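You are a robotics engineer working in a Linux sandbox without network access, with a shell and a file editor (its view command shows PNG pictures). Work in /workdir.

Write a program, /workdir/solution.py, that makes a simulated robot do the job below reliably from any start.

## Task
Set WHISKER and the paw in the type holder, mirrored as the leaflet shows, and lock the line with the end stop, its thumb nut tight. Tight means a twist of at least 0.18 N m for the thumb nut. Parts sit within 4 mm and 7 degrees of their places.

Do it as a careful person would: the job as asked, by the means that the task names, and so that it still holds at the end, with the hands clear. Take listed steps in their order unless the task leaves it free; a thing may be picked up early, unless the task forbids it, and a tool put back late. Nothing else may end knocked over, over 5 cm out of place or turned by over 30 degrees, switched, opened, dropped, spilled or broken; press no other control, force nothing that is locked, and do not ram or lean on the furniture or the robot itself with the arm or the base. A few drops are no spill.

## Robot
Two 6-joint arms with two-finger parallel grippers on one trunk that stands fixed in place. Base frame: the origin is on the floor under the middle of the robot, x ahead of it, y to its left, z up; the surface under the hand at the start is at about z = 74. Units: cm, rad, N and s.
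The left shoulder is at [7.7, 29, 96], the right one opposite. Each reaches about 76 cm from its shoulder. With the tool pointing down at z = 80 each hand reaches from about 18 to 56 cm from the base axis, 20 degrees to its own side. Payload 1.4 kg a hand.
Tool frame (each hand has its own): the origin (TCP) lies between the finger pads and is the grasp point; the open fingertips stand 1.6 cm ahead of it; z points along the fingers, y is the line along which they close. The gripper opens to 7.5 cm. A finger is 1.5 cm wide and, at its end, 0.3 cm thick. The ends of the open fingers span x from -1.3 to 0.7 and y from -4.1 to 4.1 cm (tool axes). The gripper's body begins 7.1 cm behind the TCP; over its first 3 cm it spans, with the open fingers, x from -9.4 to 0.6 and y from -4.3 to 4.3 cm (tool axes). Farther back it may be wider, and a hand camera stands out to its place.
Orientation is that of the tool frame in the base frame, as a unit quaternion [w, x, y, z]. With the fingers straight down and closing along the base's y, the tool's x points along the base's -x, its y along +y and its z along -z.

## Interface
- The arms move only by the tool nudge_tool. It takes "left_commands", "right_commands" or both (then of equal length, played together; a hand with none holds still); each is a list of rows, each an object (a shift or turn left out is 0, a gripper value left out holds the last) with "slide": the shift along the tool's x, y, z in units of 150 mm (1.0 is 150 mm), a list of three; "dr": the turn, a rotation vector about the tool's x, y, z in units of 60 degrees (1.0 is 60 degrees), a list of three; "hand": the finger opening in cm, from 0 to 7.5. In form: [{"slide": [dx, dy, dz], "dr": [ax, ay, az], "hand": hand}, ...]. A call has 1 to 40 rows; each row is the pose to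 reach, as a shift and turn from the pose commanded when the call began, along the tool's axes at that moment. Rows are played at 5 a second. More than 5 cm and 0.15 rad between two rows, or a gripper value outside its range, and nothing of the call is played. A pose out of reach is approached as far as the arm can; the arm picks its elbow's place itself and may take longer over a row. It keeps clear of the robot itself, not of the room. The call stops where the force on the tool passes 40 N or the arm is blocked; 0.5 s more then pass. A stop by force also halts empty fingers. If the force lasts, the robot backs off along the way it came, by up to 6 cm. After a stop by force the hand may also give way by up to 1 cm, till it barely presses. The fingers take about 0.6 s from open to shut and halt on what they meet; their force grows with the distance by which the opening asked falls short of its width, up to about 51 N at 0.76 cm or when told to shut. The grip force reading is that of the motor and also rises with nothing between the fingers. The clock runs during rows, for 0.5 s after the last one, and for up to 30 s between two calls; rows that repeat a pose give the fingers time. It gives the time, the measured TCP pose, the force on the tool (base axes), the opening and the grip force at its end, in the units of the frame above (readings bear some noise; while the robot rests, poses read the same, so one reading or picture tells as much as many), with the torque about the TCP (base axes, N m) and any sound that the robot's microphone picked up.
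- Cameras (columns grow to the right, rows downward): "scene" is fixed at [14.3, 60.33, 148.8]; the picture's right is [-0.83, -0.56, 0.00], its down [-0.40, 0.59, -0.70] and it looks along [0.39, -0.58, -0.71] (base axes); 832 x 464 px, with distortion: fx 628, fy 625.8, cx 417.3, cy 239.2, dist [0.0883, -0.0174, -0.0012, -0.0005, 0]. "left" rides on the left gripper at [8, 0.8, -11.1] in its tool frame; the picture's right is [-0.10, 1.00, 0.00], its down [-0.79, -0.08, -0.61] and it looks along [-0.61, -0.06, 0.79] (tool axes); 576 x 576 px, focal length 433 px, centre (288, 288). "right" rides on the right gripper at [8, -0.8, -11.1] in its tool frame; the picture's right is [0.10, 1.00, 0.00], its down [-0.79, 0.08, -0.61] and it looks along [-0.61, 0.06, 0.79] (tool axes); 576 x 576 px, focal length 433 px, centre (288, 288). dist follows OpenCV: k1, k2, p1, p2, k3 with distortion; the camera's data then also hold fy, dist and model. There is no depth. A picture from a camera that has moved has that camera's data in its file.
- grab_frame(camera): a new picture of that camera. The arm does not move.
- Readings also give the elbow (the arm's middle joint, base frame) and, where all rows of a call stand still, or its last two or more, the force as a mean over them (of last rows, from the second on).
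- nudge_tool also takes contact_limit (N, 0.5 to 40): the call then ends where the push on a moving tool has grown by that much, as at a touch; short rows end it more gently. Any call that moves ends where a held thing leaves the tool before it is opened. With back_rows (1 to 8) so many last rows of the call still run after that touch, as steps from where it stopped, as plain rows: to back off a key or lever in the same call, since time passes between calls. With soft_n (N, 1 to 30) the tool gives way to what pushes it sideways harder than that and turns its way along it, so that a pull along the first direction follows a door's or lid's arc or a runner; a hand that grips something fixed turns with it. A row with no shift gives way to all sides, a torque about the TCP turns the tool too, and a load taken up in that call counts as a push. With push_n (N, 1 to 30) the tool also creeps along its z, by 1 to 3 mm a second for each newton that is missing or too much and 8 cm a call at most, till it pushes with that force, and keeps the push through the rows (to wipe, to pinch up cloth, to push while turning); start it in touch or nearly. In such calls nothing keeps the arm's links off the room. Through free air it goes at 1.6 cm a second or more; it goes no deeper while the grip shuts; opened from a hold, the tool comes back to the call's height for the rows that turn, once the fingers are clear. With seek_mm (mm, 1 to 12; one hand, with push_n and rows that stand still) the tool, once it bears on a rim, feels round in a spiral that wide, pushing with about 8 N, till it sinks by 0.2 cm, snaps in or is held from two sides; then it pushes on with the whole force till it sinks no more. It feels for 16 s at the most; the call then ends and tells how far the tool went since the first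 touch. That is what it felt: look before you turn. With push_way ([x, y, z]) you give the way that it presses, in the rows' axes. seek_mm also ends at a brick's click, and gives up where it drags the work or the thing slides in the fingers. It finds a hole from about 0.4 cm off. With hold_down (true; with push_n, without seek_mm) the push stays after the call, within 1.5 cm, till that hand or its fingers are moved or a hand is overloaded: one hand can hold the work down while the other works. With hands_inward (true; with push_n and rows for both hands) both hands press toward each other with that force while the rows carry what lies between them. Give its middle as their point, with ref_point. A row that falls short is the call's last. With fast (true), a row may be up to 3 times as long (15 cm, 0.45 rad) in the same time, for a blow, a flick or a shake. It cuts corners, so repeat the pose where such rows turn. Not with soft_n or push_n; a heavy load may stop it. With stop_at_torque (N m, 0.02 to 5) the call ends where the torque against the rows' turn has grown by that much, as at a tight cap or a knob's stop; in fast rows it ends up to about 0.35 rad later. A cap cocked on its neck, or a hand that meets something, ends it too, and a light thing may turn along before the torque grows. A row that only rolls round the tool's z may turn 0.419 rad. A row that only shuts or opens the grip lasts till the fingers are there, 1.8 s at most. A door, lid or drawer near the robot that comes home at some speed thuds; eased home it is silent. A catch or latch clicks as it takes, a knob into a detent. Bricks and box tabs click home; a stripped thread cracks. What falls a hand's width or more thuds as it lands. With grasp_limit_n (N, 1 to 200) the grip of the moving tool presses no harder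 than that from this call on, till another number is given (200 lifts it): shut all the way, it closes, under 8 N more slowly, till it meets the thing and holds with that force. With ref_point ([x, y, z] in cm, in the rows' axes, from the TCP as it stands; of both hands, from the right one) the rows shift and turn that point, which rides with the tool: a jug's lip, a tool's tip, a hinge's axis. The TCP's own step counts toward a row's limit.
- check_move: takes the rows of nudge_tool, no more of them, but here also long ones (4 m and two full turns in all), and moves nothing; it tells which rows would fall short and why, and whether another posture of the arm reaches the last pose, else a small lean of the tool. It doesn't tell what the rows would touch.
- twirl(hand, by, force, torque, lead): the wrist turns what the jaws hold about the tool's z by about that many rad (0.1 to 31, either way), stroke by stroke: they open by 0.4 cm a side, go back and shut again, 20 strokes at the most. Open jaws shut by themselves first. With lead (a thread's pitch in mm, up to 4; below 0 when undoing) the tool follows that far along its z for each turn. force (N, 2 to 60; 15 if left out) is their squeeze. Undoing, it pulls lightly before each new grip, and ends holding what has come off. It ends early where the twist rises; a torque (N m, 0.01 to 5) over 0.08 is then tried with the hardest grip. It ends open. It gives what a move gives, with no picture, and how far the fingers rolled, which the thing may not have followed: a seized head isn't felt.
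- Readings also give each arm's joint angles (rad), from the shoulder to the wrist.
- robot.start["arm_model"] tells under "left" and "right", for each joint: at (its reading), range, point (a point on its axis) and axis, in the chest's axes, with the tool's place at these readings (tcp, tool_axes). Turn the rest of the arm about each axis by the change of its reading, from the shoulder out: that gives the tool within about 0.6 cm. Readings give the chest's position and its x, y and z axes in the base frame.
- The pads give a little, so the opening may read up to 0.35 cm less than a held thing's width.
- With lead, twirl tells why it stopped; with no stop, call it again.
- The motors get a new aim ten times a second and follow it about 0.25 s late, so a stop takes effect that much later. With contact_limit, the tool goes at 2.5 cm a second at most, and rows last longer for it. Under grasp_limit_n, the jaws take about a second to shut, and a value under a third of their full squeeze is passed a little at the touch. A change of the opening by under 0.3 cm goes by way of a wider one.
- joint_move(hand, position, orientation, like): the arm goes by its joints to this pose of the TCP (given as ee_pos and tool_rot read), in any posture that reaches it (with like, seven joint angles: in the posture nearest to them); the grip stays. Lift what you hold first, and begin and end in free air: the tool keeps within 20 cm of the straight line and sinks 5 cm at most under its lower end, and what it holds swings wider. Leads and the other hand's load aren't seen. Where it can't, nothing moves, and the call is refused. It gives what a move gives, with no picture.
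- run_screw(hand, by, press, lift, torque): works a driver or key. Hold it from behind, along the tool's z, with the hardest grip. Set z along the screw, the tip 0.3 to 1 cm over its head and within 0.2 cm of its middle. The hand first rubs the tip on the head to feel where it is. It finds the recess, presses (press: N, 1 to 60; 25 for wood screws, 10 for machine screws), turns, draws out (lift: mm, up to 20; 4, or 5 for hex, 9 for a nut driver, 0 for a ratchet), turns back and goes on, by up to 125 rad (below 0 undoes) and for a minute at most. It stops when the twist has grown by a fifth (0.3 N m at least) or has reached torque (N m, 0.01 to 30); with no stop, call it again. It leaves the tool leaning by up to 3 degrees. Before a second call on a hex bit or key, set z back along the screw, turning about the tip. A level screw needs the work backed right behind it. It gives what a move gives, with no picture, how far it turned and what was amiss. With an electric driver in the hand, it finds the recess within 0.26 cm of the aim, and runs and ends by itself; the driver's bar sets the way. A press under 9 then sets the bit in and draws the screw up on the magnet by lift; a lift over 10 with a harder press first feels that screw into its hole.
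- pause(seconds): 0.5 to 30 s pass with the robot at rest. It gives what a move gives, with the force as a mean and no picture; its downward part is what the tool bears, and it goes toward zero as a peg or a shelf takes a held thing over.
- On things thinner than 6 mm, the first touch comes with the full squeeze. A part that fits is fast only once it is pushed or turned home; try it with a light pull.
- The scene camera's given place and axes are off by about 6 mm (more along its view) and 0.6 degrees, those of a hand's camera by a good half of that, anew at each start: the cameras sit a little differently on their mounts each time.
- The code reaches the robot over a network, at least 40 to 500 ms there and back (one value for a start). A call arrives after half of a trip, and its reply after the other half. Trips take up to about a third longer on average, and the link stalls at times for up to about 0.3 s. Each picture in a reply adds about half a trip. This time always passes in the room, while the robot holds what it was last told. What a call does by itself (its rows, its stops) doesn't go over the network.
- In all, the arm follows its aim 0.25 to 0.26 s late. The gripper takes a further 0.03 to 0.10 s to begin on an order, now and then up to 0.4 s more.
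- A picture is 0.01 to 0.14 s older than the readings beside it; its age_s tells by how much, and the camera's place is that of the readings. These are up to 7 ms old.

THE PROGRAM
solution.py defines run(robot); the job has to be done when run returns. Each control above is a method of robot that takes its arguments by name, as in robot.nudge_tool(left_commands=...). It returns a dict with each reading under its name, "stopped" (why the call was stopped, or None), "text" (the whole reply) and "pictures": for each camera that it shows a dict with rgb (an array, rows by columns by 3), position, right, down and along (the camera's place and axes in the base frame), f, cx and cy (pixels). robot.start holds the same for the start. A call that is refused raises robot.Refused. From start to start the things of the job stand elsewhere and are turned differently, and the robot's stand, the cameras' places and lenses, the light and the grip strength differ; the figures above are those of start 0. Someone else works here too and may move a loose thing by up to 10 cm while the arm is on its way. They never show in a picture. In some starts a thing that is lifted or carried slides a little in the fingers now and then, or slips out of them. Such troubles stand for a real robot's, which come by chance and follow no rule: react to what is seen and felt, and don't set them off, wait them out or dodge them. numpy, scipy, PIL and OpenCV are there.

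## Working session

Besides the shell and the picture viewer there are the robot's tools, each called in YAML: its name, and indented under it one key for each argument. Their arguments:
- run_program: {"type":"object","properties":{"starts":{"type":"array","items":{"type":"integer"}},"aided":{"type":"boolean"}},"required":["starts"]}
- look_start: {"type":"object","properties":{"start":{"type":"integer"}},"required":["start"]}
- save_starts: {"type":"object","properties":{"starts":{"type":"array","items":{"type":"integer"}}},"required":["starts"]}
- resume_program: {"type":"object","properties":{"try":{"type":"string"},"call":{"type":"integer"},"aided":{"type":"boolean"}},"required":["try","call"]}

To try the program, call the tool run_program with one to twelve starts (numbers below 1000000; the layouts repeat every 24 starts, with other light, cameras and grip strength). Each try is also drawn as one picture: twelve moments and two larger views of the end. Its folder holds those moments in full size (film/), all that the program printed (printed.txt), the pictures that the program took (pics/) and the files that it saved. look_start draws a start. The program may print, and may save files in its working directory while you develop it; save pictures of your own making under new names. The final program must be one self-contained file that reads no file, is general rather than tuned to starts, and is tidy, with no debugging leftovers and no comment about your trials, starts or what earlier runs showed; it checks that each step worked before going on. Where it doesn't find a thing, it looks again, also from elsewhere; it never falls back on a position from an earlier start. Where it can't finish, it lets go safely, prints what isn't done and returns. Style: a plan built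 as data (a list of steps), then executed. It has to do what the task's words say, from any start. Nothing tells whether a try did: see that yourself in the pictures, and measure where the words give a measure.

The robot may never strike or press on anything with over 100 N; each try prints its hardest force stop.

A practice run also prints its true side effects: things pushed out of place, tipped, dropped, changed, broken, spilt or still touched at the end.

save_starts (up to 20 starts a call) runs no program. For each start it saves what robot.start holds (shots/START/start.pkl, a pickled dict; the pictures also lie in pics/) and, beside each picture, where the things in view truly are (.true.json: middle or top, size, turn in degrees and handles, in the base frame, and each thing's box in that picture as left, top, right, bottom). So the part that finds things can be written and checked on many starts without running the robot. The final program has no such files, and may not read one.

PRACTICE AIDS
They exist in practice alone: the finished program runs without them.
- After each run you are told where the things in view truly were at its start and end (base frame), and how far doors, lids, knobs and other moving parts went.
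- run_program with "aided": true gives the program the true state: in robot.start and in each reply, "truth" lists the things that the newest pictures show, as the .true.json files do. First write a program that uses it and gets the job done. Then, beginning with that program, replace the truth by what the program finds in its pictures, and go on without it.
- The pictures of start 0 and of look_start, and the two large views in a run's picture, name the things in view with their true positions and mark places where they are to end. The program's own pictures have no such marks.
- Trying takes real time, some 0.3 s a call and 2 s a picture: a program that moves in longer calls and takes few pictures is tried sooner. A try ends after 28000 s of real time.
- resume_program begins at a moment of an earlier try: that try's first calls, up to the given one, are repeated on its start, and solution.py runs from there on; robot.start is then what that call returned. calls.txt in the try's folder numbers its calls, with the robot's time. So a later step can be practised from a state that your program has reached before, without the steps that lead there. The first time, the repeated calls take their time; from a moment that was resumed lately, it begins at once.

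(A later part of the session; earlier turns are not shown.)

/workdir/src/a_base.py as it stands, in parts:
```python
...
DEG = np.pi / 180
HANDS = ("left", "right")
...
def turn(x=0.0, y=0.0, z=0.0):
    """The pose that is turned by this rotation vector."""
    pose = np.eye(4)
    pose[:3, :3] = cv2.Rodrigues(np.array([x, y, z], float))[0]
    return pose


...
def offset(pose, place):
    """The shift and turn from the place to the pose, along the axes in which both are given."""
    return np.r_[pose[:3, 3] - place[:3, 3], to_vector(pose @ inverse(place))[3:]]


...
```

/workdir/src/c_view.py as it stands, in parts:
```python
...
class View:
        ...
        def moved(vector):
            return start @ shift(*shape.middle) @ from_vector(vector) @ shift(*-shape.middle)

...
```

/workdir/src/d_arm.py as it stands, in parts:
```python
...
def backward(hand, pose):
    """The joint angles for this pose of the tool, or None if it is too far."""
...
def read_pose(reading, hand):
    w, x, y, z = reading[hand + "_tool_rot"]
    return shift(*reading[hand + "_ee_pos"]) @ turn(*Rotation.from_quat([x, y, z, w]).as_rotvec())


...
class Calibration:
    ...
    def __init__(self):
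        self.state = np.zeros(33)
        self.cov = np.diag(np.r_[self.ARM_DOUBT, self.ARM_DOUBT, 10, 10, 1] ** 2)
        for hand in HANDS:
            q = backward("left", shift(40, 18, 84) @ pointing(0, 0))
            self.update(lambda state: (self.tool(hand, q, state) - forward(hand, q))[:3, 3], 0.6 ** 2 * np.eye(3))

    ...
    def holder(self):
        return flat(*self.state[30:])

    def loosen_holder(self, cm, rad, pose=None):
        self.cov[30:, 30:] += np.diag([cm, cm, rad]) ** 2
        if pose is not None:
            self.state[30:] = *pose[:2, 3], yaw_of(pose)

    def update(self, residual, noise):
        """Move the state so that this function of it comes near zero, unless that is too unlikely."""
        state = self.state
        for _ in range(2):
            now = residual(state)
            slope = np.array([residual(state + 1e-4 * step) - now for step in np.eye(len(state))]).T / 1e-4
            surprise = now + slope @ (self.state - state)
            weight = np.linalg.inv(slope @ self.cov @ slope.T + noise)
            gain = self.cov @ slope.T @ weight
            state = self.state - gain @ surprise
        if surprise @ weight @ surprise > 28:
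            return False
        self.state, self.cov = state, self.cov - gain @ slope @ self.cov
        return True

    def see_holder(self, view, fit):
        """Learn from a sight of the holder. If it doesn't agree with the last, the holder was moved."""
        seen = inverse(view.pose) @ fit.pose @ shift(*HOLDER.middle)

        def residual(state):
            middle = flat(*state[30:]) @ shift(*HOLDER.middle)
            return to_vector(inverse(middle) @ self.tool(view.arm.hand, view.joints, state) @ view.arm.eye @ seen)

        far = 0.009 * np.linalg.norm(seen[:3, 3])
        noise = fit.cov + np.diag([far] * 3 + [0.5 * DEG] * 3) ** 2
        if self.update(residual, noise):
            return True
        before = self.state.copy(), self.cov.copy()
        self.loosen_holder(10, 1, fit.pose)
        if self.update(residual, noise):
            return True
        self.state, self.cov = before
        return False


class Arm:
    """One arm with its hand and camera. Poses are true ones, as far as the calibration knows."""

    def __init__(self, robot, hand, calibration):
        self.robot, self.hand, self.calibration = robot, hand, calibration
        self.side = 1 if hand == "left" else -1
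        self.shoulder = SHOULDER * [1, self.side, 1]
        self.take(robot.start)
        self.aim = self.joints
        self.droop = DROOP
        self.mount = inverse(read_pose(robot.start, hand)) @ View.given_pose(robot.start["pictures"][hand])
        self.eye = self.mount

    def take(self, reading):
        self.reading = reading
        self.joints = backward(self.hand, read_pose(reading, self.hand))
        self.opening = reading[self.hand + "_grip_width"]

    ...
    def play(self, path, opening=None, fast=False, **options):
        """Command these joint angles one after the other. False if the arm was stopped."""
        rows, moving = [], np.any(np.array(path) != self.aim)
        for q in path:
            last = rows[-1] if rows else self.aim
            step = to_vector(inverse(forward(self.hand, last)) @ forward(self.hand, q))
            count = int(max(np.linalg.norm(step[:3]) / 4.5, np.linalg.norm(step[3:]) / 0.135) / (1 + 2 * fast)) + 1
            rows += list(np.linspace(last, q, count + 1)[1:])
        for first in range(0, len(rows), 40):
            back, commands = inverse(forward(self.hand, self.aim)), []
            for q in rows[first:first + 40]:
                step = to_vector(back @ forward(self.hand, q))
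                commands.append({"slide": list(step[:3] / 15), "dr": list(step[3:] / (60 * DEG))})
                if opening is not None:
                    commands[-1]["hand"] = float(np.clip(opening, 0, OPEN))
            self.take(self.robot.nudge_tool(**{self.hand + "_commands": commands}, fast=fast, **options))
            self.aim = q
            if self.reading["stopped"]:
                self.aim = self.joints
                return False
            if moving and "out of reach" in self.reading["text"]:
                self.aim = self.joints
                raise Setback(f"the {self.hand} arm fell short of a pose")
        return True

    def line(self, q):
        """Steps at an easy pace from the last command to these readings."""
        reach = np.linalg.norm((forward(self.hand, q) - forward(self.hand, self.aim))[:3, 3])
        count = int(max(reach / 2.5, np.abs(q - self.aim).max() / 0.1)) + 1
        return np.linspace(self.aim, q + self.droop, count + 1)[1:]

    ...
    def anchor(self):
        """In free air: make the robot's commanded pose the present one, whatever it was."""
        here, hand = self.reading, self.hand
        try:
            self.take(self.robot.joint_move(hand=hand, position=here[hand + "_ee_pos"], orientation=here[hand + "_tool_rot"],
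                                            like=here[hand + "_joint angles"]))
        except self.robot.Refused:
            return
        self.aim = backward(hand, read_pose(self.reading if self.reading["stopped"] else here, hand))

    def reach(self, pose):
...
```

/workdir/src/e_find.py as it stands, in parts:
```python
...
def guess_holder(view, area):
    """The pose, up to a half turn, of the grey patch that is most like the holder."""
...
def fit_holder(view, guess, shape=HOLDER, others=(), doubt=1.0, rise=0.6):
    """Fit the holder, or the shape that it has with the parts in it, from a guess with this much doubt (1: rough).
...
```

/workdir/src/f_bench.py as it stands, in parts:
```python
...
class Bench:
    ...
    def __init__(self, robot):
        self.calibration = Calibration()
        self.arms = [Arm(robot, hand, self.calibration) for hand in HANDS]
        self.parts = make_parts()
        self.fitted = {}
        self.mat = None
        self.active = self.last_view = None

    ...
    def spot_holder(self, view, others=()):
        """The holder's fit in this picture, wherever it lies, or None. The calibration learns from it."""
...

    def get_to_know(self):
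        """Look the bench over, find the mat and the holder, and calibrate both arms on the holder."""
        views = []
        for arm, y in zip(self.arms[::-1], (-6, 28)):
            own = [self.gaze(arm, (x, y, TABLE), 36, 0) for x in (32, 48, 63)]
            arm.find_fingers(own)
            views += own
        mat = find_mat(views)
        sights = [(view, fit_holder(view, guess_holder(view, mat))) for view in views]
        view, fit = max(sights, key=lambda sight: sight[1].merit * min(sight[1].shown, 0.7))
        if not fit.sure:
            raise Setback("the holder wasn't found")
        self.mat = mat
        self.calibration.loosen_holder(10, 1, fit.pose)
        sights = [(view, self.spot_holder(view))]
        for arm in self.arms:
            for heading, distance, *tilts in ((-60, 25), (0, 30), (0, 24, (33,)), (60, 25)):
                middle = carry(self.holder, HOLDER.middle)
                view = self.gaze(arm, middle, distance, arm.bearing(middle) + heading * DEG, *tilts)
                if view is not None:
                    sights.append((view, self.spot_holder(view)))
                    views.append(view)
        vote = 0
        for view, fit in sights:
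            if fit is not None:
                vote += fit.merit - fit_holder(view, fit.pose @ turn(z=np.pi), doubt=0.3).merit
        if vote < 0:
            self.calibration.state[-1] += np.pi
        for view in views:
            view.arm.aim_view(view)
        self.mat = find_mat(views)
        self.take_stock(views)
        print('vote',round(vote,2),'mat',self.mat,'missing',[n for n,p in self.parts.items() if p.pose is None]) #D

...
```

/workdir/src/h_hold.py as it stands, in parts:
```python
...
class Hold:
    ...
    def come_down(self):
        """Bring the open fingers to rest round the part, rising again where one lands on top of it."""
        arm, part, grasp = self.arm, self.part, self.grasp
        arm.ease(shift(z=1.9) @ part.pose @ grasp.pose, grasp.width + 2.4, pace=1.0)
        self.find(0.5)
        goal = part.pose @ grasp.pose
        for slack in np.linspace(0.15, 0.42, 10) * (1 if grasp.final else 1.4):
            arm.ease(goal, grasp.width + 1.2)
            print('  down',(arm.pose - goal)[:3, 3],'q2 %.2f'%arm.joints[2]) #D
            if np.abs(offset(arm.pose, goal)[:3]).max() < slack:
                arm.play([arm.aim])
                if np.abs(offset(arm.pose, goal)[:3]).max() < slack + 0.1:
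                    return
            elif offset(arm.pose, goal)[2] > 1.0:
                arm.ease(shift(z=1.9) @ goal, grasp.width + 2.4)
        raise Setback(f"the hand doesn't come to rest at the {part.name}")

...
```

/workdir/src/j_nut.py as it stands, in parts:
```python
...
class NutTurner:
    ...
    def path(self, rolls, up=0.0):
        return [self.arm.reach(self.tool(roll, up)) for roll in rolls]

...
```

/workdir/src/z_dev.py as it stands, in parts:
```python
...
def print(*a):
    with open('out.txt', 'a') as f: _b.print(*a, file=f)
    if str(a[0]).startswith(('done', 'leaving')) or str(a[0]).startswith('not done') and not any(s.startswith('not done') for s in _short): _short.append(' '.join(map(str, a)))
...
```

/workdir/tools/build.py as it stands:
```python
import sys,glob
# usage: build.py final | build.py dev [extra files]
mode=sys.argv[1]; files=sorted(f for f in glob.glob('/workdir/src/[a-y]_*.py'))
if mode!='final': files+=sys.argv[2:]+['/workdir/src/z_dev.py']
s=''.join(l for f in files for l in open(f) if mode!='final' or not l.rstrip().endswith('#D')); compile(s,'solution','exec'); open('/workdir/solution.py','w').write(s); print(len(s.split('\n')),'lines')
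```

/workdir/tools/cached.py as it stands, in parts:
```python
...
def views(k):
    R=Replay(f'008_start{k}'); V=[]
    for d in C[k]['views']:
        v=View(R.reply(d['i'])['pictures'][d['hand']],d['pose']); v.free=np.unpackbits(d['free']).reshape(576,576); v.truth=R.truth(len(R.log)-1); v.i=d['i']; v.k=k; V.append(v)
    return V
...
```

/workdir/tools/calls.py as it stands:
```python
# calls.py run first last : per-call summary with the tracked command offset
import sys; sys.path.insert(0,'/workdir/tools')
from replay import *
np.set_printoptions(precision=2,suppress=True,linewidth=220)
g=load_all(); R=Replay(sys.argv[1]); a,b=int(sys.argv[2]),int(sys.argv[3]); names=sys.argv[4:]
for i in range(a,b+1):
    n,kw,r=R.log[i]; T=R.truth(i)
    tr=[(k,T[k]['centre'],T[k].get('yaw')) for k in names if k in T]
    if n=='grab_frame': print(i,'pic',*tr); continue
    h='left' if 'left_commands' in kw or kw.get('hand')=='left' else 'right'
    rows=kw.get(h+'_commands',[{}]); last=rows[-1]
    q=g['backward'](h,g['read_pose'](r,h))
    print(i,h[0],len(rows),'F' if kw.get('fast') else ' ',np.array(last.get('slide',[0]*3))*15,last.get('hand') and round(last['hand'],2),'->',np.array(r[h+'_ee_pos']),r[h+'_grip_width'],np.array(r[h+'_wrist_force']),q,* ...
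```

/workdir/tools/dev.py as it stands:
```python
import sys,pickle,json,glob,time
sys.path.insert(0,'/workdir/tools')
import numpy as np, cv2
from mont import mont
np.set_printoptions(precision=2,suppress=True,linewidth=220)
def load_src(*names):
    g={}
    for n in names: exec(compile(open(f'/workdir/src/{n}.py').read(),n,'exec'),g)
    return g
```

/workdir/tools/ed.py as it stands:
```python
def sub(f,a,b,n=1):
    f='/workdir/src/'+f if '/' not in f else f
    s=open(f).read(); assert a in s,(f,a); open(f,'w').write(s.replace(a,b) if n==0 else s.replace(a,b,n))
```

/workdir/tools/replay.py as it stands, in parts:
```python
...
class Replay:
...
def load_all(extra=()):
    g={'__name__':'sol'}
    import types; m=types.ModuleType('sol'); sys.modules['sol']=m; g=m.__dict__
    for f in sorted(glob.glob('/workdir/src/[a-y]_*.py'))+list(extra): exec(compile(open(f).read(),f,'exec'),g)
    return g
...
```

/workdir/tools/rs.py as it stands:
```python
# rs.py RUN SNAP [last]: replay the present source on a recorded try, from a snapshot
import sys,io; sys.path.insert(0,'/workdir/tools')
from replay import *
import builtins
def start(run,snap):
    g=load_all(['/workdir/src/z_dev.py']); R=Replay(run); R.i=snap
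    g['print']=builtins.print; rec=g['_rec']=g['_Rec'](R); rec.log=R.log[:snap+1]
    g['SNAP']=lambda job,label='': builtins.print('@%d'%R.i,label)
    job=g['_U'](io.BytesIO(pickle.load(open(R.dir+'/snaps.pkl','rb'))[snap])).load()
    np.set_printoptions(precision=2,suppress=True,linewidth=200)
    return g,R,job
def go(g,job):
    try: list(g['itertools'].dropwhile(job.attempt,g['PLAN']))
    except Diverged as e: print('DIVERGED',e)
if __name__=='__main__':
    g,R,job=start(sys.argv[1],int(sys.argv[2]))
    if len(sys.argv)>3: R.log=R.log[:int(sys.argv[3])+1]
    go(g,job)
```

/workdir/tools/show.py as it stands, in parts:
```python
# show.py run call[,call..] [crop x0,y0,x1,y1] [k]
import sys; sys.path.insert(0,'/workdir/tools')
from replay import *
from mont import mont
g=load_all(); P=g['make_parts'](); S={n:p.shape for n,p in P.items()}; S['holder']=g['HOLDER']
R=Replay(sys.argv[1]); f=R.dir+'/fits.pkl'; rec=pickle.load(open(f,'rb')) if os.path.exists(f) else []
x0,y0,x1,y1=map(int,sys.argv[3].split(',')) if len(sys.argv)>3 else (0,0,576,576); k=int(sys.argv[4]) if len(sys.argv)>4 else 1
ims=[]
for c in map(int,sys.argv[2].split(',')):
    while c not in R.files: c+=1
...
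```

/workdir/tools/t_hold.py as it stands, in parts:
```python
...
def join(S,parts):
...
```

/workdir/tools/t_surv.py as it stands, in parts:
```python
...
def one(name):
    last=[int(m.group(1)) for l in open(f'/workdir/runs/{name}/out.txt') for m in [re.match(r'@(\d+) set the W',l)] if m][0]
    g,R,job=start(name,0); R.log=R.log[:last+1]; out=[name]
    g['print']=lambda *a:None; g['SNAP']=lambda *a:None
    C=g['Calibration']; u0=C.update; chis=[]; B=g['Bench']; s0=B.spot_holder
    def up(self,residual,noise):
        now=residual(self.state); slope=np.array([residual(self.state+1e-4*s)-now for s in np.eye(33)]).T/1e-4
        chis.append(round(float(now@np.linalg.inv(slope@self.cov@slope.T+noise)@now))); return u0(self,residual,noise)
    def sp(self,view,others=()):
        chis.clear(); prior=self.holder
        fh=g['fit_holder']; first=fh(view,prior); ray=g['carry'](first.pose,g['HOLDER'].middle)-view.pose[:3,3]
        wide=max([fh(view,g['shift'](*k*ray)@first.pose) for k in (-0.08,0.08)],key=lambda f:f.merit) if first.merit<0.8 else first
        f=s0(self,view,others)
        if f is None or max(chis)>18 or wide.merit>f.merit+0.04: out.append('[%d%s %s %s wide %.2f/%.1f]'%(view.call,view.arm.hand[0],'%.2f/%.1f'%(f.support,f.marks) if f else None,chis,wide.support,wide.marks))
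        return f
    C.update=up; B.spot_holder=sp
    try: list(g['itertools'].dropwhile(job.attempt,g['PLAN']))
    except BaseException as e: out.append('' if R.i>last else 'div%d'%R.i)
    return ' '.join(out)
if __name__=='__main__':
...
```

```bash
cd /workdir; python3 - <<'E'
import sys; sys.path.insert(0,'tools')
from ed import sub
sub('src/f_bench.py','''        sights = [(view, fit_holder(view, guess_holder(view, mat))) for view in views]
        view, fit = max(sights, key=lambda sight: sight[1].merit * min(sight[1].shown, 0.7))
''','''        guesses = [(view, guess_holder(view, mat)) for view in views]
        sights = [(view, fit_holder(view, pose @ turn(z=yaw))) for view, pose in guesses for yaw in (0, np.pi)]
        view, fit = max(sights, key=lambda sight: sight[1].merit * min(sight[1].shown, 0.7))
''')
sub('src/f_bench.py','''        sights = [(view, self.spot_holder(view))]
        for arm''','''        lead = self.weigh_ends(view, 0.0)
        for arm''')
sub('src/f_bench.py','''                    sights.append((view, self.spot_holder(view)))
                    views.append(view)
        vote = 0
        for view, fit in sights:
            if fit is not None:
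                vote += fit.merit - fit_holder(view, fit.pose @ turn(z=np.pi), doubt=0.3).merit
        if vote < 0:
            self.calibration.state[-1] += np.pi
''','''                    lead = self.weigh_ends(view, lead)
                    views.append(view)
''')
sub('src/f_bench.py',"print('vote',round(vote,2)","print('vote',round(lead,2)")
sub('src/f_bench.py','''    def get_to_know(self):''','''    def weigh_ends(self, view, lead):
        """Spot the holder and add up by how much it fits better than end for end; turn it round if that is below 0."""
        fit = self.spot_holder(view)
        if fit is not None:
            lead += fit.merit - fit_holder(view, fit.pose @ turn(z=np.pi), doubt=0.3).merit
        if lead < 0:
            self.calibration.loosen_holder(0, 0, self.holder @ turn(z=np.pi))
        return abs(lead)

    def get_to_know(self):''')
sub('tools/t_surv.py',"    return ' '.join(out)","    return ' '.join(out)+' yaw %.0f'%(g['wrap'](job.bench.calibration.state[-1])*57.3)+' was %.0f'%(g['wrap'](start(name,last)[2].bench.calibration.state[-1])*57.3)")
E
OMP_NUM_THREADS=1 OPENBLAS_NUM_THREADS=1 timeout 570 python3 tools/t_surv.py 044 041 040 2>&1 | tail -30
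```

```text
044_start73 [20l 0.79/2.9 [23] wide 0.79/2.9]  yaw -91 was -89
044_start74 [16l 0.75/1.1 [12] wide 0.81/2.5] [18l 0.80/3.0 [20] wide 0.80/3.0] [23r 0.86/3.3 [25] wide 0.86/3.3] [25r 0.79/2.6 [37, 17] wide 0.79/2.6] [27r 0.79/6.0 [27] wide 0.39/1.2]  yaw -86 was -85
044_start75 [20l 0.78/2.7 [29, 11] wide 0.78/2.7] [22l 0.86/5.0 [21] wide 0.45/0.7]  yaw -135 was -135
044_start76 [29r None [37, 34] wide 0.75/1.3]  yaw -111 was -112
044_start77 [25r None [] wide 0.34/0.4] [27r None [] wide 0.30/0.6]  yaw 178 was 178
044_start78 [22l 0.72/2.2 [33, 11] wide 0.72/2.2]  yaw -84 was -83
044_start79 [25r 0.60/1.9 [44, 16] wide 0.46/0.9] [27r None [77, 59] wide 0.73/3.1]  yaw -1 was -1
044_start80 [22l 0.67/1.5 [21] wide 0.67/1.5] [25r 0.79/1.4 [47, 26] wide 0.79/1.4]  yaw 94 was 94
044_start81 [16l 0.82/1.9 [24] wide 0.82/1.9]  yaw 62 was 62
044_start82 [27r 0.67/1.2 [36, 13] wide 0.64/1.4]  yaw 101 was 101
041_start64 [20l 0.79/1.4 [40, 9] wide 0.79/1.4] [22l 0.82/6.7 [22] wide 0.82/6.7]  yaw 41 was 41
041_start66 [16l 0.85/1.1 [19] wide 0.85/1.1] [20l 0.79/1.8 [39, 4] wide 0.79/1.8]  yaw 68 was 68
041_start67 [25r 0.71/2.0 [11] wide 0.81/1.8] [29r 0.77/1.2 [60, 12] wide 0.77/1.2] [31r 0.82/4.5 [55, 17] wide 0.52/0.6]  yaw 90 was 90
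041_start68 [27r 0.85/1.3 [30, 28] wide 0.85/1.3] [29r 0.82/1.0 [20] wide 0.82/1.0]  yaw -175 was -174
041_start69 [25r 0.83/3.2 [24] wide 0.83/3.2] [27r 0.78/4.7 [19] wide 0.78/4.7] [29r 0.76/1.5 [45, 7] wide 0.76/1.5] [31r 0.80/5.8 [42, 9] wide 0.45/1.1]  yaw 85 was 85
041_start70 [27r 0.73/2.0 [41, 21] wide 0.73/2.0]  yaw -88 was -87
041_start71  yaw 102 was 102
041_start72 [18l 0.78/3.0 [21] wide 0.78/3.0]  yaw -118 was -118
040_start60 [20l 0.81/1.9 [19] wide 0.81/1.9] [22l 0.77/1.5 [23] wide 0.77/1.5] [29r 0.73/1.2 [43, 6] wide 0.73/1.2] [31r 0.80/4.1 [41, 26] wide 0.46/0.8]  yaw 82 was 82
040_start61  yaw -23 was -23
040_start62 [22l 0.78/2.1 [28] wide 0.78/2.1]  yaw -93 was -95
040_start63 [7r 0.77/3.5 [19] wide 0.77/3.5] [16l 0.79/3.2 [23] wide 0.78/3.5] [21r 0.84/3.4 [23] wide 0.84/3.4] [23r 0.83/3.3 [19] wide 0.83/3.3]  yaw -84 was -81
040_start64 [20l 0.80/1.4 [42, 9] wide 0.80/1.4] [22l 0.82/6.7 [24] wide 0.82/6.7]  yaw 42 was 42
040_start65 [10l 0.81/2.2 [23] wide 0.81/2.2] [29r 0.69/1.5 [44, 24] wide 0.69/1.5]  yaw 169 was 169
```

```bash
cd /workdir; python3 - <<'E'
import sys; sys.path.insert(0,'tools')
from ed import sub
sub('src/d_arm.py','''        """Learn from a sight of the holder. If it doesn't agree with the last, the holder was moved."""''',
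'''        """Learn from a sight of the holder. If a clear one disagrees, or two in a row do, the holder was moved."""''')
sub('src/d_arm.py','''        far = 0.009 * np.linalg.norm(seen[:3, 3])
        noise = fit.cov + np.diag([far] * 3 + [0.5 * DEG] * 3) ** 2
        if self.update(residual, noise):
            return True
        before = self.state.copy(), self.cov.copy()
        self.loosen_holder(10, 1, fit.pose)
        if self.update(residual, noise):
            return True
        self.state, self.cov = before
        return False
''','''        clear = fit.marks > 2.3
        far = (0.009 if clear else 0.016) * np.linalg.norm(seen[:3, 3])
        noise = fit.cov + np.diag([far] * 3 + [(0.5 if clear else 0.9) * DEG] * 3) ** 2
        before, agreed = (self.state.copy(), self.cov.copy()), self.update(residual, noise)
        if not agreed and (clear or not self.agreed):
            self.loosen_holder(10, 1, fit.pose)
            agreed = self.update(residual, noise)
        if not agreed:
            self.state, self.cov = before
        self.agreed = agreed
        return agreed
''')
sub('src/d_arm.py','''        self.state = np.zeros(33)
''','''        self.state, self.agreed = np.zeros(33), True
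''')
E
OMP_NUM_THREADS=1 OPENBLAS_NUM_THREADS=1 timeout 570 python3 - <<'E' 2>&1 | tail -30
import sys; sys.path.insert(0,'/workdir/tools')
import rs
_s=rs.start
def start(run,snap):
    g,R,job=_s(run,snap); job.bench.calibration.agreed=True; return g,R,job
rs.start=start
import t_surv,glob,os
from multiprocessing import Pool
for s in Pool(2).imap(t_surv.one,[os.path.basename(d) for p in ('044','041','040') for d in sorted(glob.glob('/workdir/runs/'+p+'*'))]): print(s,flush=True)
E
```

```text
044_start73 [20l 0.79/2.9 [23] wide 0.79/2.9]  yaw -91 was -89
044_start74 [16l 0.75/1.1 [10] wide 0.81/2.5] [23r 0.85/3.4 [25] wide 0.85/3.4] [25r 0.79/2.6 [38, 18] wide 0.79/2.6] [27r 0.78/6.0 [26] wide 0.43/1.0]  yaw -86 was -85
044_start75 [20l 0.78/2.7 [29, 11] wide 0.78/2.7] [22l 0.86/5.0 [21] wide 0.45/0.7]  yaw -135 was -135
044_start76 [29r 0.75/1.3 [22] wide 0.75/1.3]  yaw -111 was -112
044_start77 [25r None [] wide 0.34/0.4] [27r None [] wide 0.30/0.6]  yaw 178 was 178
044_start78  yaw -84 was -83
044_start79 [25r None [33] wide 0.46/0.9] [27r None [39, 38] wide 0.45/1.2]  yaw 0 was -1
044_start80 [27r 0.70/1.4 [27] wide 0.70/1.4]  yaw 96 was 94
044_start81  yaw 62 was 62
044_start82  yaw 102 was 101
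041_start64 [20l 0.79/1.4 [19] wide 0.79/1.4]  yaw 42 was 41
041_start66  yaw 69 was 68
041_start67 [25r 0.70/2.0 [6] wide 0.80/1.8] [29r None [28] wide 0.76/1.2]  yaw 91 was 90
041_start68  yaw -176 was -174
041_start69 [25r 0.83/3.2 [24] wide 0.83/3.2] [27r 0.78/4.7 [19] wide 0.78/4.7] [29r 0.76/1.5 [23] wide 0.76/1.5]  yaw 85 was 85
041_start70 [27r 0.73/2.0 [20] wide 0.73/2.0]  yaw -87 was -87
041_start71  yaw 102 was 102
041_start72 [18l 0.78/3.0 [21] wide 0.78/3.0]  yaw -118 was -118
040_start60 [29r 0.73/1.2 [22] wide 0.73/1.2]  yaw 82 was 82
040_start61  yaw -23 was -23
040_start62  yaw -94 was -95
040_start63 [7r 0.77/3.5 [19] wide 0.77/3.5] [16l 0.79/3.2 [23] wide 0.78/3.5] [21r 0.84/3.4 [23] wide 0.84/3.4] [23r 0.83/3.3 [19] wide 0.83/3.3]  yaw -84 was -81
040_start64 [20l 0.80/1.4 [20] wide 0.80/1.4]  yaw 42 was 42
040_start65 [29r 0.69/1.4 [25] wide 0.69/1.5]  yaw 168 was 169
```

```bash
cd /workdir; python3 - <<'E'
import sys; sys.path.insert(0,'tools')
from ed import sub
sub('src/d_arm.py','surprise > 28','surprise > 36')
E
awk '/^@275/,/^@3[5-9][0-9]/' runs/044_start74/out.txt | cut -c1-200 | head -60; for s in 80 82 81 75; do echo == $s; grep -B5 -A0 "SETBACK" runs/044_start$s/out.txt | cut -c1-220; done
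```

```text
@275 set the E type t=521
   !! 276 stopped in row 2 (left hand): the held thing left the tool; the commanded pose is now the measured one ["left joints allow a turn about the tool's z of: [1.396, -2.793]", 'stopped in row 2 (
@282 fetch E t=533
   fallen [('0.87', 90), ('0.80', 90), ('0.71', 90), ('0.70', 90), ('0.48', 90)]
  study E [43.15 22.25 74.  ] 1 3 0.87 3.00 lean 90 [44.87 22.56 74.84]
righting E 11.1 n 14 left lean 90 -> 0 tilt 49 skew 0 [45.99 22.83] [29.27  6.57]
  near E 0.91 1.00 [-0.02  0.04 -0.56] -0.1 z 74.62
  near E 0.96 1.00 [ 0.02  0.23 -0.19] -0.1 z 74.64
  down [-0.06 -0.02 -0.  ] q2 2.43
   hold 0.98 0.62 [-0.27 -0.03 -0.2 ] 7.8
  put 0.6 [ 0.38 -0.57  0.49]
  near E 0.87 1.00 [-0.08  0.26 -0.04] -0.4 z 74.58
@313 fetch E t=600
route E 2.5 n 0 right tilt 15 skew 0 q 0 [29.52  5.86] True
  near E 0.91 1.00 [ 0.52 -0.33 -0.03] 0.5 z 73.97
  near E 0.86 1.00 [-0.1  -0.01  0.13] -0.9 z 74.10
  down [ 0.8  -0.3   1.39] q2 1.65
  down [ 0.35 -0.31  0.84] q2 1.67
  down [ 0.45 -0.29  0.84] q2 1.67
  down [ 0.4  -0.19  0.84] q2 1.67
  down [ 0.5  -0.19  0.82] q2 1.67
  down [ 0.48 -0.11  0.83] q2 1.66
  down [ 0.53 -0.11  0.82] q2 1.67
  down [ 0.51 -0.03  0.8 ] q2 1.67
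  down [0.55 0.04 0.83] q2 1.66
  down [0.59 0.04 0.82] q2 1.66
set the E type: the hand doesn't come to rest at the E
SETBACK
@329 set the E type t=647
@338 fetch E t=656
route E 3.7 n 0 right tilt 15 skew 0 q 0 [29.9   6.24] True
  near E 0.31 1.00 [0.62 0.59 0.05] 179.9 z 74.05
set the E type: the E isn't where it was
SETBACK
@340 set the E type t=659
@348 fetch E t=669
   fallen [('0.55', 180), ('0.55', 180), ('0.47', 180), ('0.47', 180), ('0.40', 0)]
   fallen [('0.55', 180), ('0.55', 180), ('0.54', 180), ('0.54', 180), ('0.45', 180)]
  study E [35.35  3.2  74.  ] 1 3 0.55 3.00 lean 180 [36.52  2.85 75.02]
   fallen [('0.29', 180), ('0.27', 180), ('0.26', 90), ('0.26', 90), ('0.26', 90)]
   fallen [('0.47', 140), ('0.43', 121), ('0.42', 132), ('0.41', 140), ('0.41', 126)]
  study E [43.  -6.4 74. ] 3.2 3 0.47 2.96 lean 140 [42.69 -7.19 77.34]
   fallen [('0.29', 90), ('0.29', 90), ('0.29', 90), ('0.27', 90), ('0.27', 180)]
   fallen [('0.52', 140), ('0.50', 139), ('0.44', 137), ('0.41', 128), ('0.40', 140)]
  study E [43.  -6.4 74. ] 4.2 3 0.52 3.00 lean 140 [42.07 -5.44 78.17]
   fallen [('0.30', 180), ('0.29', 90), ('0.29', 180), ('0.29', 90), ('0.28', 180)]
   fallen [('0.39', 118), ('0.39', 141), ('0.39', 141), ('0.39', 55), ('0.38', 116)]
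  study E [43.  -6.4 74. ] 2.2 3 0.39 2.18 lean 118 [43.45 -7.19 76.15]
   fallen [('0.81', 90), ('0.73', 90), ('0.59', 90), ('0.59', 90), ('0.54', 180)]
  study E [28.75  6.05 74.  ] 1 3 0.81 3.00 lean 90 [29.3   6.93 74.99]
righting E 5.1 n 6 left lean 90 -> 90 tilt 0 skew 0 [30.45  6.81] [33.02 -0.75]
  near E 0.88 1.00 [-0.03 -0.54  0.2 ] 0.0 z 75.42
  near E 0.86 1.00 [ 0.18 -0.05 -0.33] 0.2 z 75.47
  down [ 0.01 -0.03  0.12] q2 1.93
   hold 0.83 0.48 [-0.03  0.08 -0.11] 3.0
  put 0.6 [ 0.04 -0.11  0.62]
  near E 0.88 1.00 [-0.05 -0.08  0.22] 0.4 z 75.68
@403 fetch E t=867
righting E 9.3 n 2 left lean 90 -> 0 tilt 49 skew 0 [32.89 -0.8 ] [31.03 13.33]
  near E 0.92 1.00 [ 0.   -0.24 -0.51] 0.1 z 75.12
== 80
  put 0.6 [ 0.18 -0.02  0.14]
  near W 0.96 1.00 [ 0.04 -0.32  0.13] 0.2 z 74.30
@50 fetch W t=99
course strain 10.9 -> 0.0 cost 1.7 [53.4+3.j 50.2+9.j 43.1+8.j] yaw 94 61 span 55 []
set the W type: the holder isn't where it was
SETBACK
== 82
vote 0.85 mat [25.   58.5  -8.75 36.25] missing []
@27 set the W type t=46
@27 fetch W t=46
course strain 3.5 -> 0.0 cost 0.5 [48.9+10.5j 47.2+11.2j 46. +12.7j] yaw 101 92 span 47 []
set the W type: the holder isn't where it was
SETBACK
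--
@211 fetch E t=378
route E 7.0 n 1 left tilt 30 skew 0 q -180 [57.23  4.38] True
  near E 0.70 1.00 [-0.19  0.66 -0.06] -0.3 z 73.94
  near E 0.10 1.00 [ 0.35  0.46 -0.  ] -0.4 z 73.94
set the E type: the E isn't where it was
SETBACK
== 81
@295 fetch R t=531
course strain 3.4 -> 0.0 cost 6.0 [44.6 -3.1j 48.8+13.3j 42.2+17.6j] yaw 53 3 span 51 []
  tow tilt 15 opening 0.55 [0.27 0.01 0.31]
   !! 302 stopped in row 30 (left hand): the held thing left the tool; the commanded pose is now the measured one ["left joints allow a turn about the tool's z of: [2.094, -1.92]", 'stopped in row 30 (left hand): the hel
set the R type: the holder's stud slipped from the fingers
SETBACK
== 75
  down [-0.44 -0.13 -0.31] q2 0.97
  down [0.39 0.2  0.24] q2 0.92
  down [ 0.19 -0.2  -0.3 ] q2 0.94
   hold 0.89 0.63 [-0.07 -0.01  0.15] 0.5
set the I type: the I is gripped too low to go between the rails
SETBACK
--
@275 fetch R t=501
route R 5.2 n 7 right tilt 0 skew 0 q 90 [ 36.2  -17.92] [31.97  4.74]
  near R 0.86 1.00 [ 0.82  0.11 -0.41] -0.4 z 73.59
  near R 0.11 1.00 [ 0.18 -0.28 -0.04] -4.9 z 73.55
set the R type: the R isn't where it was
SETBACK
```

```bash
cd /workdir; cat > tools/t_sync.py <<'E'
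import sys; sys.path.insert(0,'/workdir/tools')
from replay import *
np.set_printoptions(precision=3,suppress=True,linewidth=200)
g=load_all(); rp=g['read_pose']
for name in sys.argv[1:]:
    R=Replay(name); print(name)
    for both in (0,1):
        cmd={h:rp(R.log[0][2],h) for h in ('left','right')}; seg={'left':[],'right':[]}; out=[]
        def flush(i):
            out.append('%d '%i+' '.join('%s%d %s'%(h[0],len(v),np.median(v,0)[:4]) for h,v in seg.items() if len(v)>2))
            for v in seg.values(): v.clear()
        for i,(n,kw,r) in enumerate(R.log):
            if n=='joint_move' and 't' in r:
                h=kw['hand']; cmd[h]=rp({h+'_ee_pos':kw['position'],h+'_tool_rot':kw['orientation']},h)
            if n!='nudge_tool' or 't' not in r: continue
            h='left' if 'left_commands' in kw else 'right'; row=kw[h+'_commands'][-1]
            cmd[h]=cmd[h]@g['from_vector'](np.r_[np.array(row['slide'])*15,np.array(row['dr'])*np.pi/3])
            if r['stopped']:
                flush(i)
                for k in (cmd if both else [h]): cmd[k]=rp(r,k)
            elif kw.get('fast'): seg[h].append(g['backward'](h,cmd[h])-g['backward'](h,rp(r,h)))
        flush(i); print(' both' if both else ' own ',*out,sep='\n    ')
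E
python3 tools/t_sync.py 044_start74 044_start73 044_start81
```

```text
044_start74
 own 
    276 l12 [ 0.     0.    -0.007  0.001] r64 [-0.    -0.    -0.007  0.001]
    556 l32 [-0.    -0.001 -0.005  0.001] r47 [ 0.001  0.003 -0.01   0.001]
    623 l16 [ 0.002 -0.001 -0.007  0.002] r9 [ 0.017 -0.013  0.019 -0.004]
    878 
 both
    276 l12 [ 0.     0.    -0.007  0.001] r64 [-0.    -0.    -0.007  0.001]
    556 l32 [-0.    -0.001 -0.005  0.001] r47 [-0.     0.003 -0.01   0.001]
    623 l16 [ 0.002 -0.001 -0.007  0.002] r9 [ 0.001  0.    -0.01   0.004]
    878 
044_start73
 own 
    246 l81 [ 0.    -0.    -0.008  0.001]
    280 r5 [ 0.004 -0.003 -0.001  0.001]
    724 l190 [-0.005  0.001 -0.001 -0.002]
 both
    246 l81 [ 0.    -0.    -0.008  0.001]
    280 r5 [ 0.001  0.002 -0.006  0.002]
    724 l190 [ 0.002  0.001 -0.007 -0.001]
044_start81
 own 
    302 l102 [-0.     0.    -0.013  0.004]
    550 l90 [-0.    -0.002 -0.004 -0.   ] r7 [ 0.002  0.    -0.011  0.002]
 both
    302 l102 [-0.     0.    -0.013  0.004]
    550 l90 [-0.    -0.002 -0.004 -0.   ] r7 [ 0.001  0.002 -0.014  0.002]
```

```bash
cd /workdir; python3 - <<'E'
import sys; sys.path.insert(0,'tools')
from ed import sub
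sub('src/d_arm.py','''            if self.reading["stopped"]:
                self.aim = self.joints
                return False
''','''            if self.reading["stopped"]:
                self.halt()
                return False
''')
sub('src/d_arm.py','''    def line(self, q):''','''    def halt(self):
        """After a stop, the robot takes the measured poses of both hands as their commanded ones."""
        for arm in self.pair:
            arm.take(self.reading)
            arm.aim = arm.joints

    def line(self, q):''')
sub('src/d_arm.py','''        self.aim = backward(hand, read_pose(self.reading if self.reading["stopped"] else here, hand))
''','''        self.aim = backward(hand, read_pose(here, hand))
        if self.reading["stopped"]:
            self.halt()
''')
sub('src/d_arm.py','''    def __init__(self, robot, hand, calibration):
        self.robot, self.hand, self.calibration = robot, hand, calibration
''','''    def __init__(self, robot, hand, calibration, pair):
        self.robot, self.hand, self.calibration, self.pair = robot, hand, calibration, pair
''')
sub('src/f_bench.py','''        self.arms = [Arm(robot, hand, self.calibration) for hand in HANDS]
''','''        self.arms = []
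        self.arms += [Arm(robot, hand, self.calibration, self.arms) for hand in HANDS]
''')
sub('src/h_hold.py','offset(arm.pose, goal)[2] > 1.0','offset(arm.pose, goal)[2] > 0.55')
E
grep -A3 "^@211 fetch" runs/044_start82/out.txt >/dev/null; grep -A8 "near E 0.10" runs/044_start82/out.txt | cut -c1-150; grep -A8 "near R 0.11" runs/044_start75/out.txt | cut -c1-150; python3 tools/calls.py 044_start75 276 282 | cut -c1-150; python3 tools/show.py 044_start82 213,215 0,0,576,420 1; cp view/a.png view/b.png;  python3 tools/show.py 044_start75 278,280 0,0,576,420 1; python3 -c "
import cv2,numpy as np
a=cv2.imread('view/a.png');b=cv2.imread('view/b.png');cv2.imwrite('view/a.png',cv2.resize(np.vstack([b,a]),None,fx=.75,fy=.75))"
```

```text
  near E 0.10 1.00 [ 0.35  0.46 -0.  ] -0.4 z 73.94
set the E type: the E isn't where it was
SETBACK
@215 set the E type t=388
@223 fetch E t=396
route E 15.0 n 113 left tilt 42 skew 0 q -180 [62.45 -0.65] [34.64  3.16]
  near E 0.75 1.00 [-0.21 -0.23  0.09] -2.7 z 74.09
  near E 0.80 1.00 [0.12 0.1  0.19] -0.7 z 74.28
  down [ 0.07 -0.12  0.55] q2 0.92
  near R 0.11 1.00 [ 0.18 -0.28 -0.04] -4.9 z 73.55
set the R type: the R isn't where it was
SETBACK
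@280 set the R type t=513
@288 fetch R t=526
route R 5.5 n 21 right tilt 0 skew 0 q -90 [ 42.81 -14.99] [30.75  5.9 ]
  near R 0.95 1.00 [ 0.21 -0.37 -0.1 ] -0.3 z 73.90
  near R 0.90 1.00 [-0.03  0.15 -0.07] 0.2 z 73.82
  down [0.   0.18 0.01] q2 1.68
276 l 18   [-21.41  34.42 -13.28] None -> [22.57 39.86 98.13] 7.5 [3.9 1.  1.7] [-0.53 -0.16  1.96  1.31  1.57 -0.03] 
277 r 17   [-2.41 25.7  15.64] 7.5 -> [ 35.68 -17.51  83.91] 7.48 [-0.8 -0.6  2. ] [0.26 0.34 2.02 0.8  1.57 1.55] 
278 pic
279 r 14 F [0.12 1.   4.5 ] 3.9 -> [ 36.12 -17.55  78.44] 3.86 [ 0.1 -1.1 -1.3] [0.26 0.48 2.06 0.63 1.58 1.59] 
280 pic
281 r 2   [-0.08  0.03 -0.12] None -> [ 36.14 -17.59  78.44] 3.86 [-2.7 -0.4 -1. ] [0.26 0.48 2.06 0.63 1.58 1.59] 
282 r 1   [0. 0. 0.] 4.66 -> [ 36.14 -17.56  78.44] 4.68 [-1.2 -0.2 -0.4] [0.26 0.48 2.06 0.63 1.58 1.6 ] 
```

View /workdir/view/a.png

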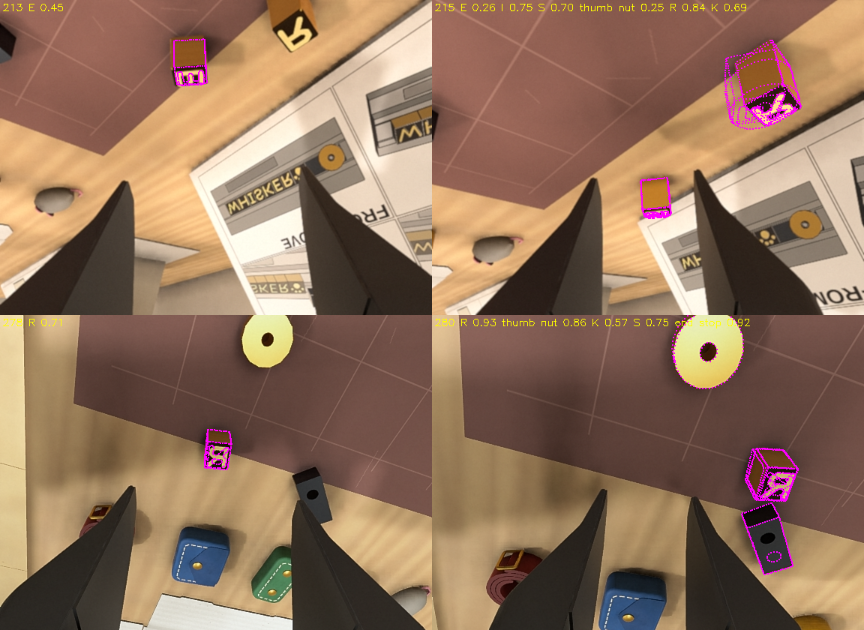

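```bash
cd /workdir; cat > tools/smoke.py <<'E'
import sys,io; sys.path.insert(0,'/workdir/tools')
from replay import *
import builtins
g=load_all(['/workdir/src/z_dev.py']); R=Replay(sys.argv[1]); R.log=R.log[:int(sys.argv[2])]
g['print']=builtins.print; rec=g['_rec']=g['_Rec'](R); np.set_printoptions(precision=2,suppress=True,linewidth=200)
job=g['Job'](rec)
try: list(g['itertools'].dropwhile(job.attempt,g['PLAN']))
except Diverged as e: print('DIVERGED',e)
E
python3 tools/smoke.py 044_start77 90 | tail -12 | cut -c1-180; python3 tools/build.py dev
```

```text
@61 fetch W t=127
course strain 4.2 -> 0.0 cost 0.6 [53.7+31.7j 51.2+32.j  49.4+32.9j] yaw 178 -178 span 48 []
  tow tilt 15 opening 0.55 [-0.26 -0.07  0.09]
  towed 0.55 [-0.27  0.08  0.04]
  holder off plan [-0.12 -0.47 -0.03]
@78 fetch W t=162
route W 4.7 n 3 left tilt 0 skew 0 q -90 [39.96 16.11] [48.99 17.94]
  near W 0.93 1.00 [0.51 0.33 0.  ] -0.3 z 74.00
  near W 0.96 1.00 [-0.1   0.12  0.09] 0.9 z 74.09
  down [-0.07  0.1  -0.07] q2 1.81
   hold 0.92 0.68 [0.03 0.03 0.  ] 0.7
DIVERGED call 90 grab_frame
2343 lines
```

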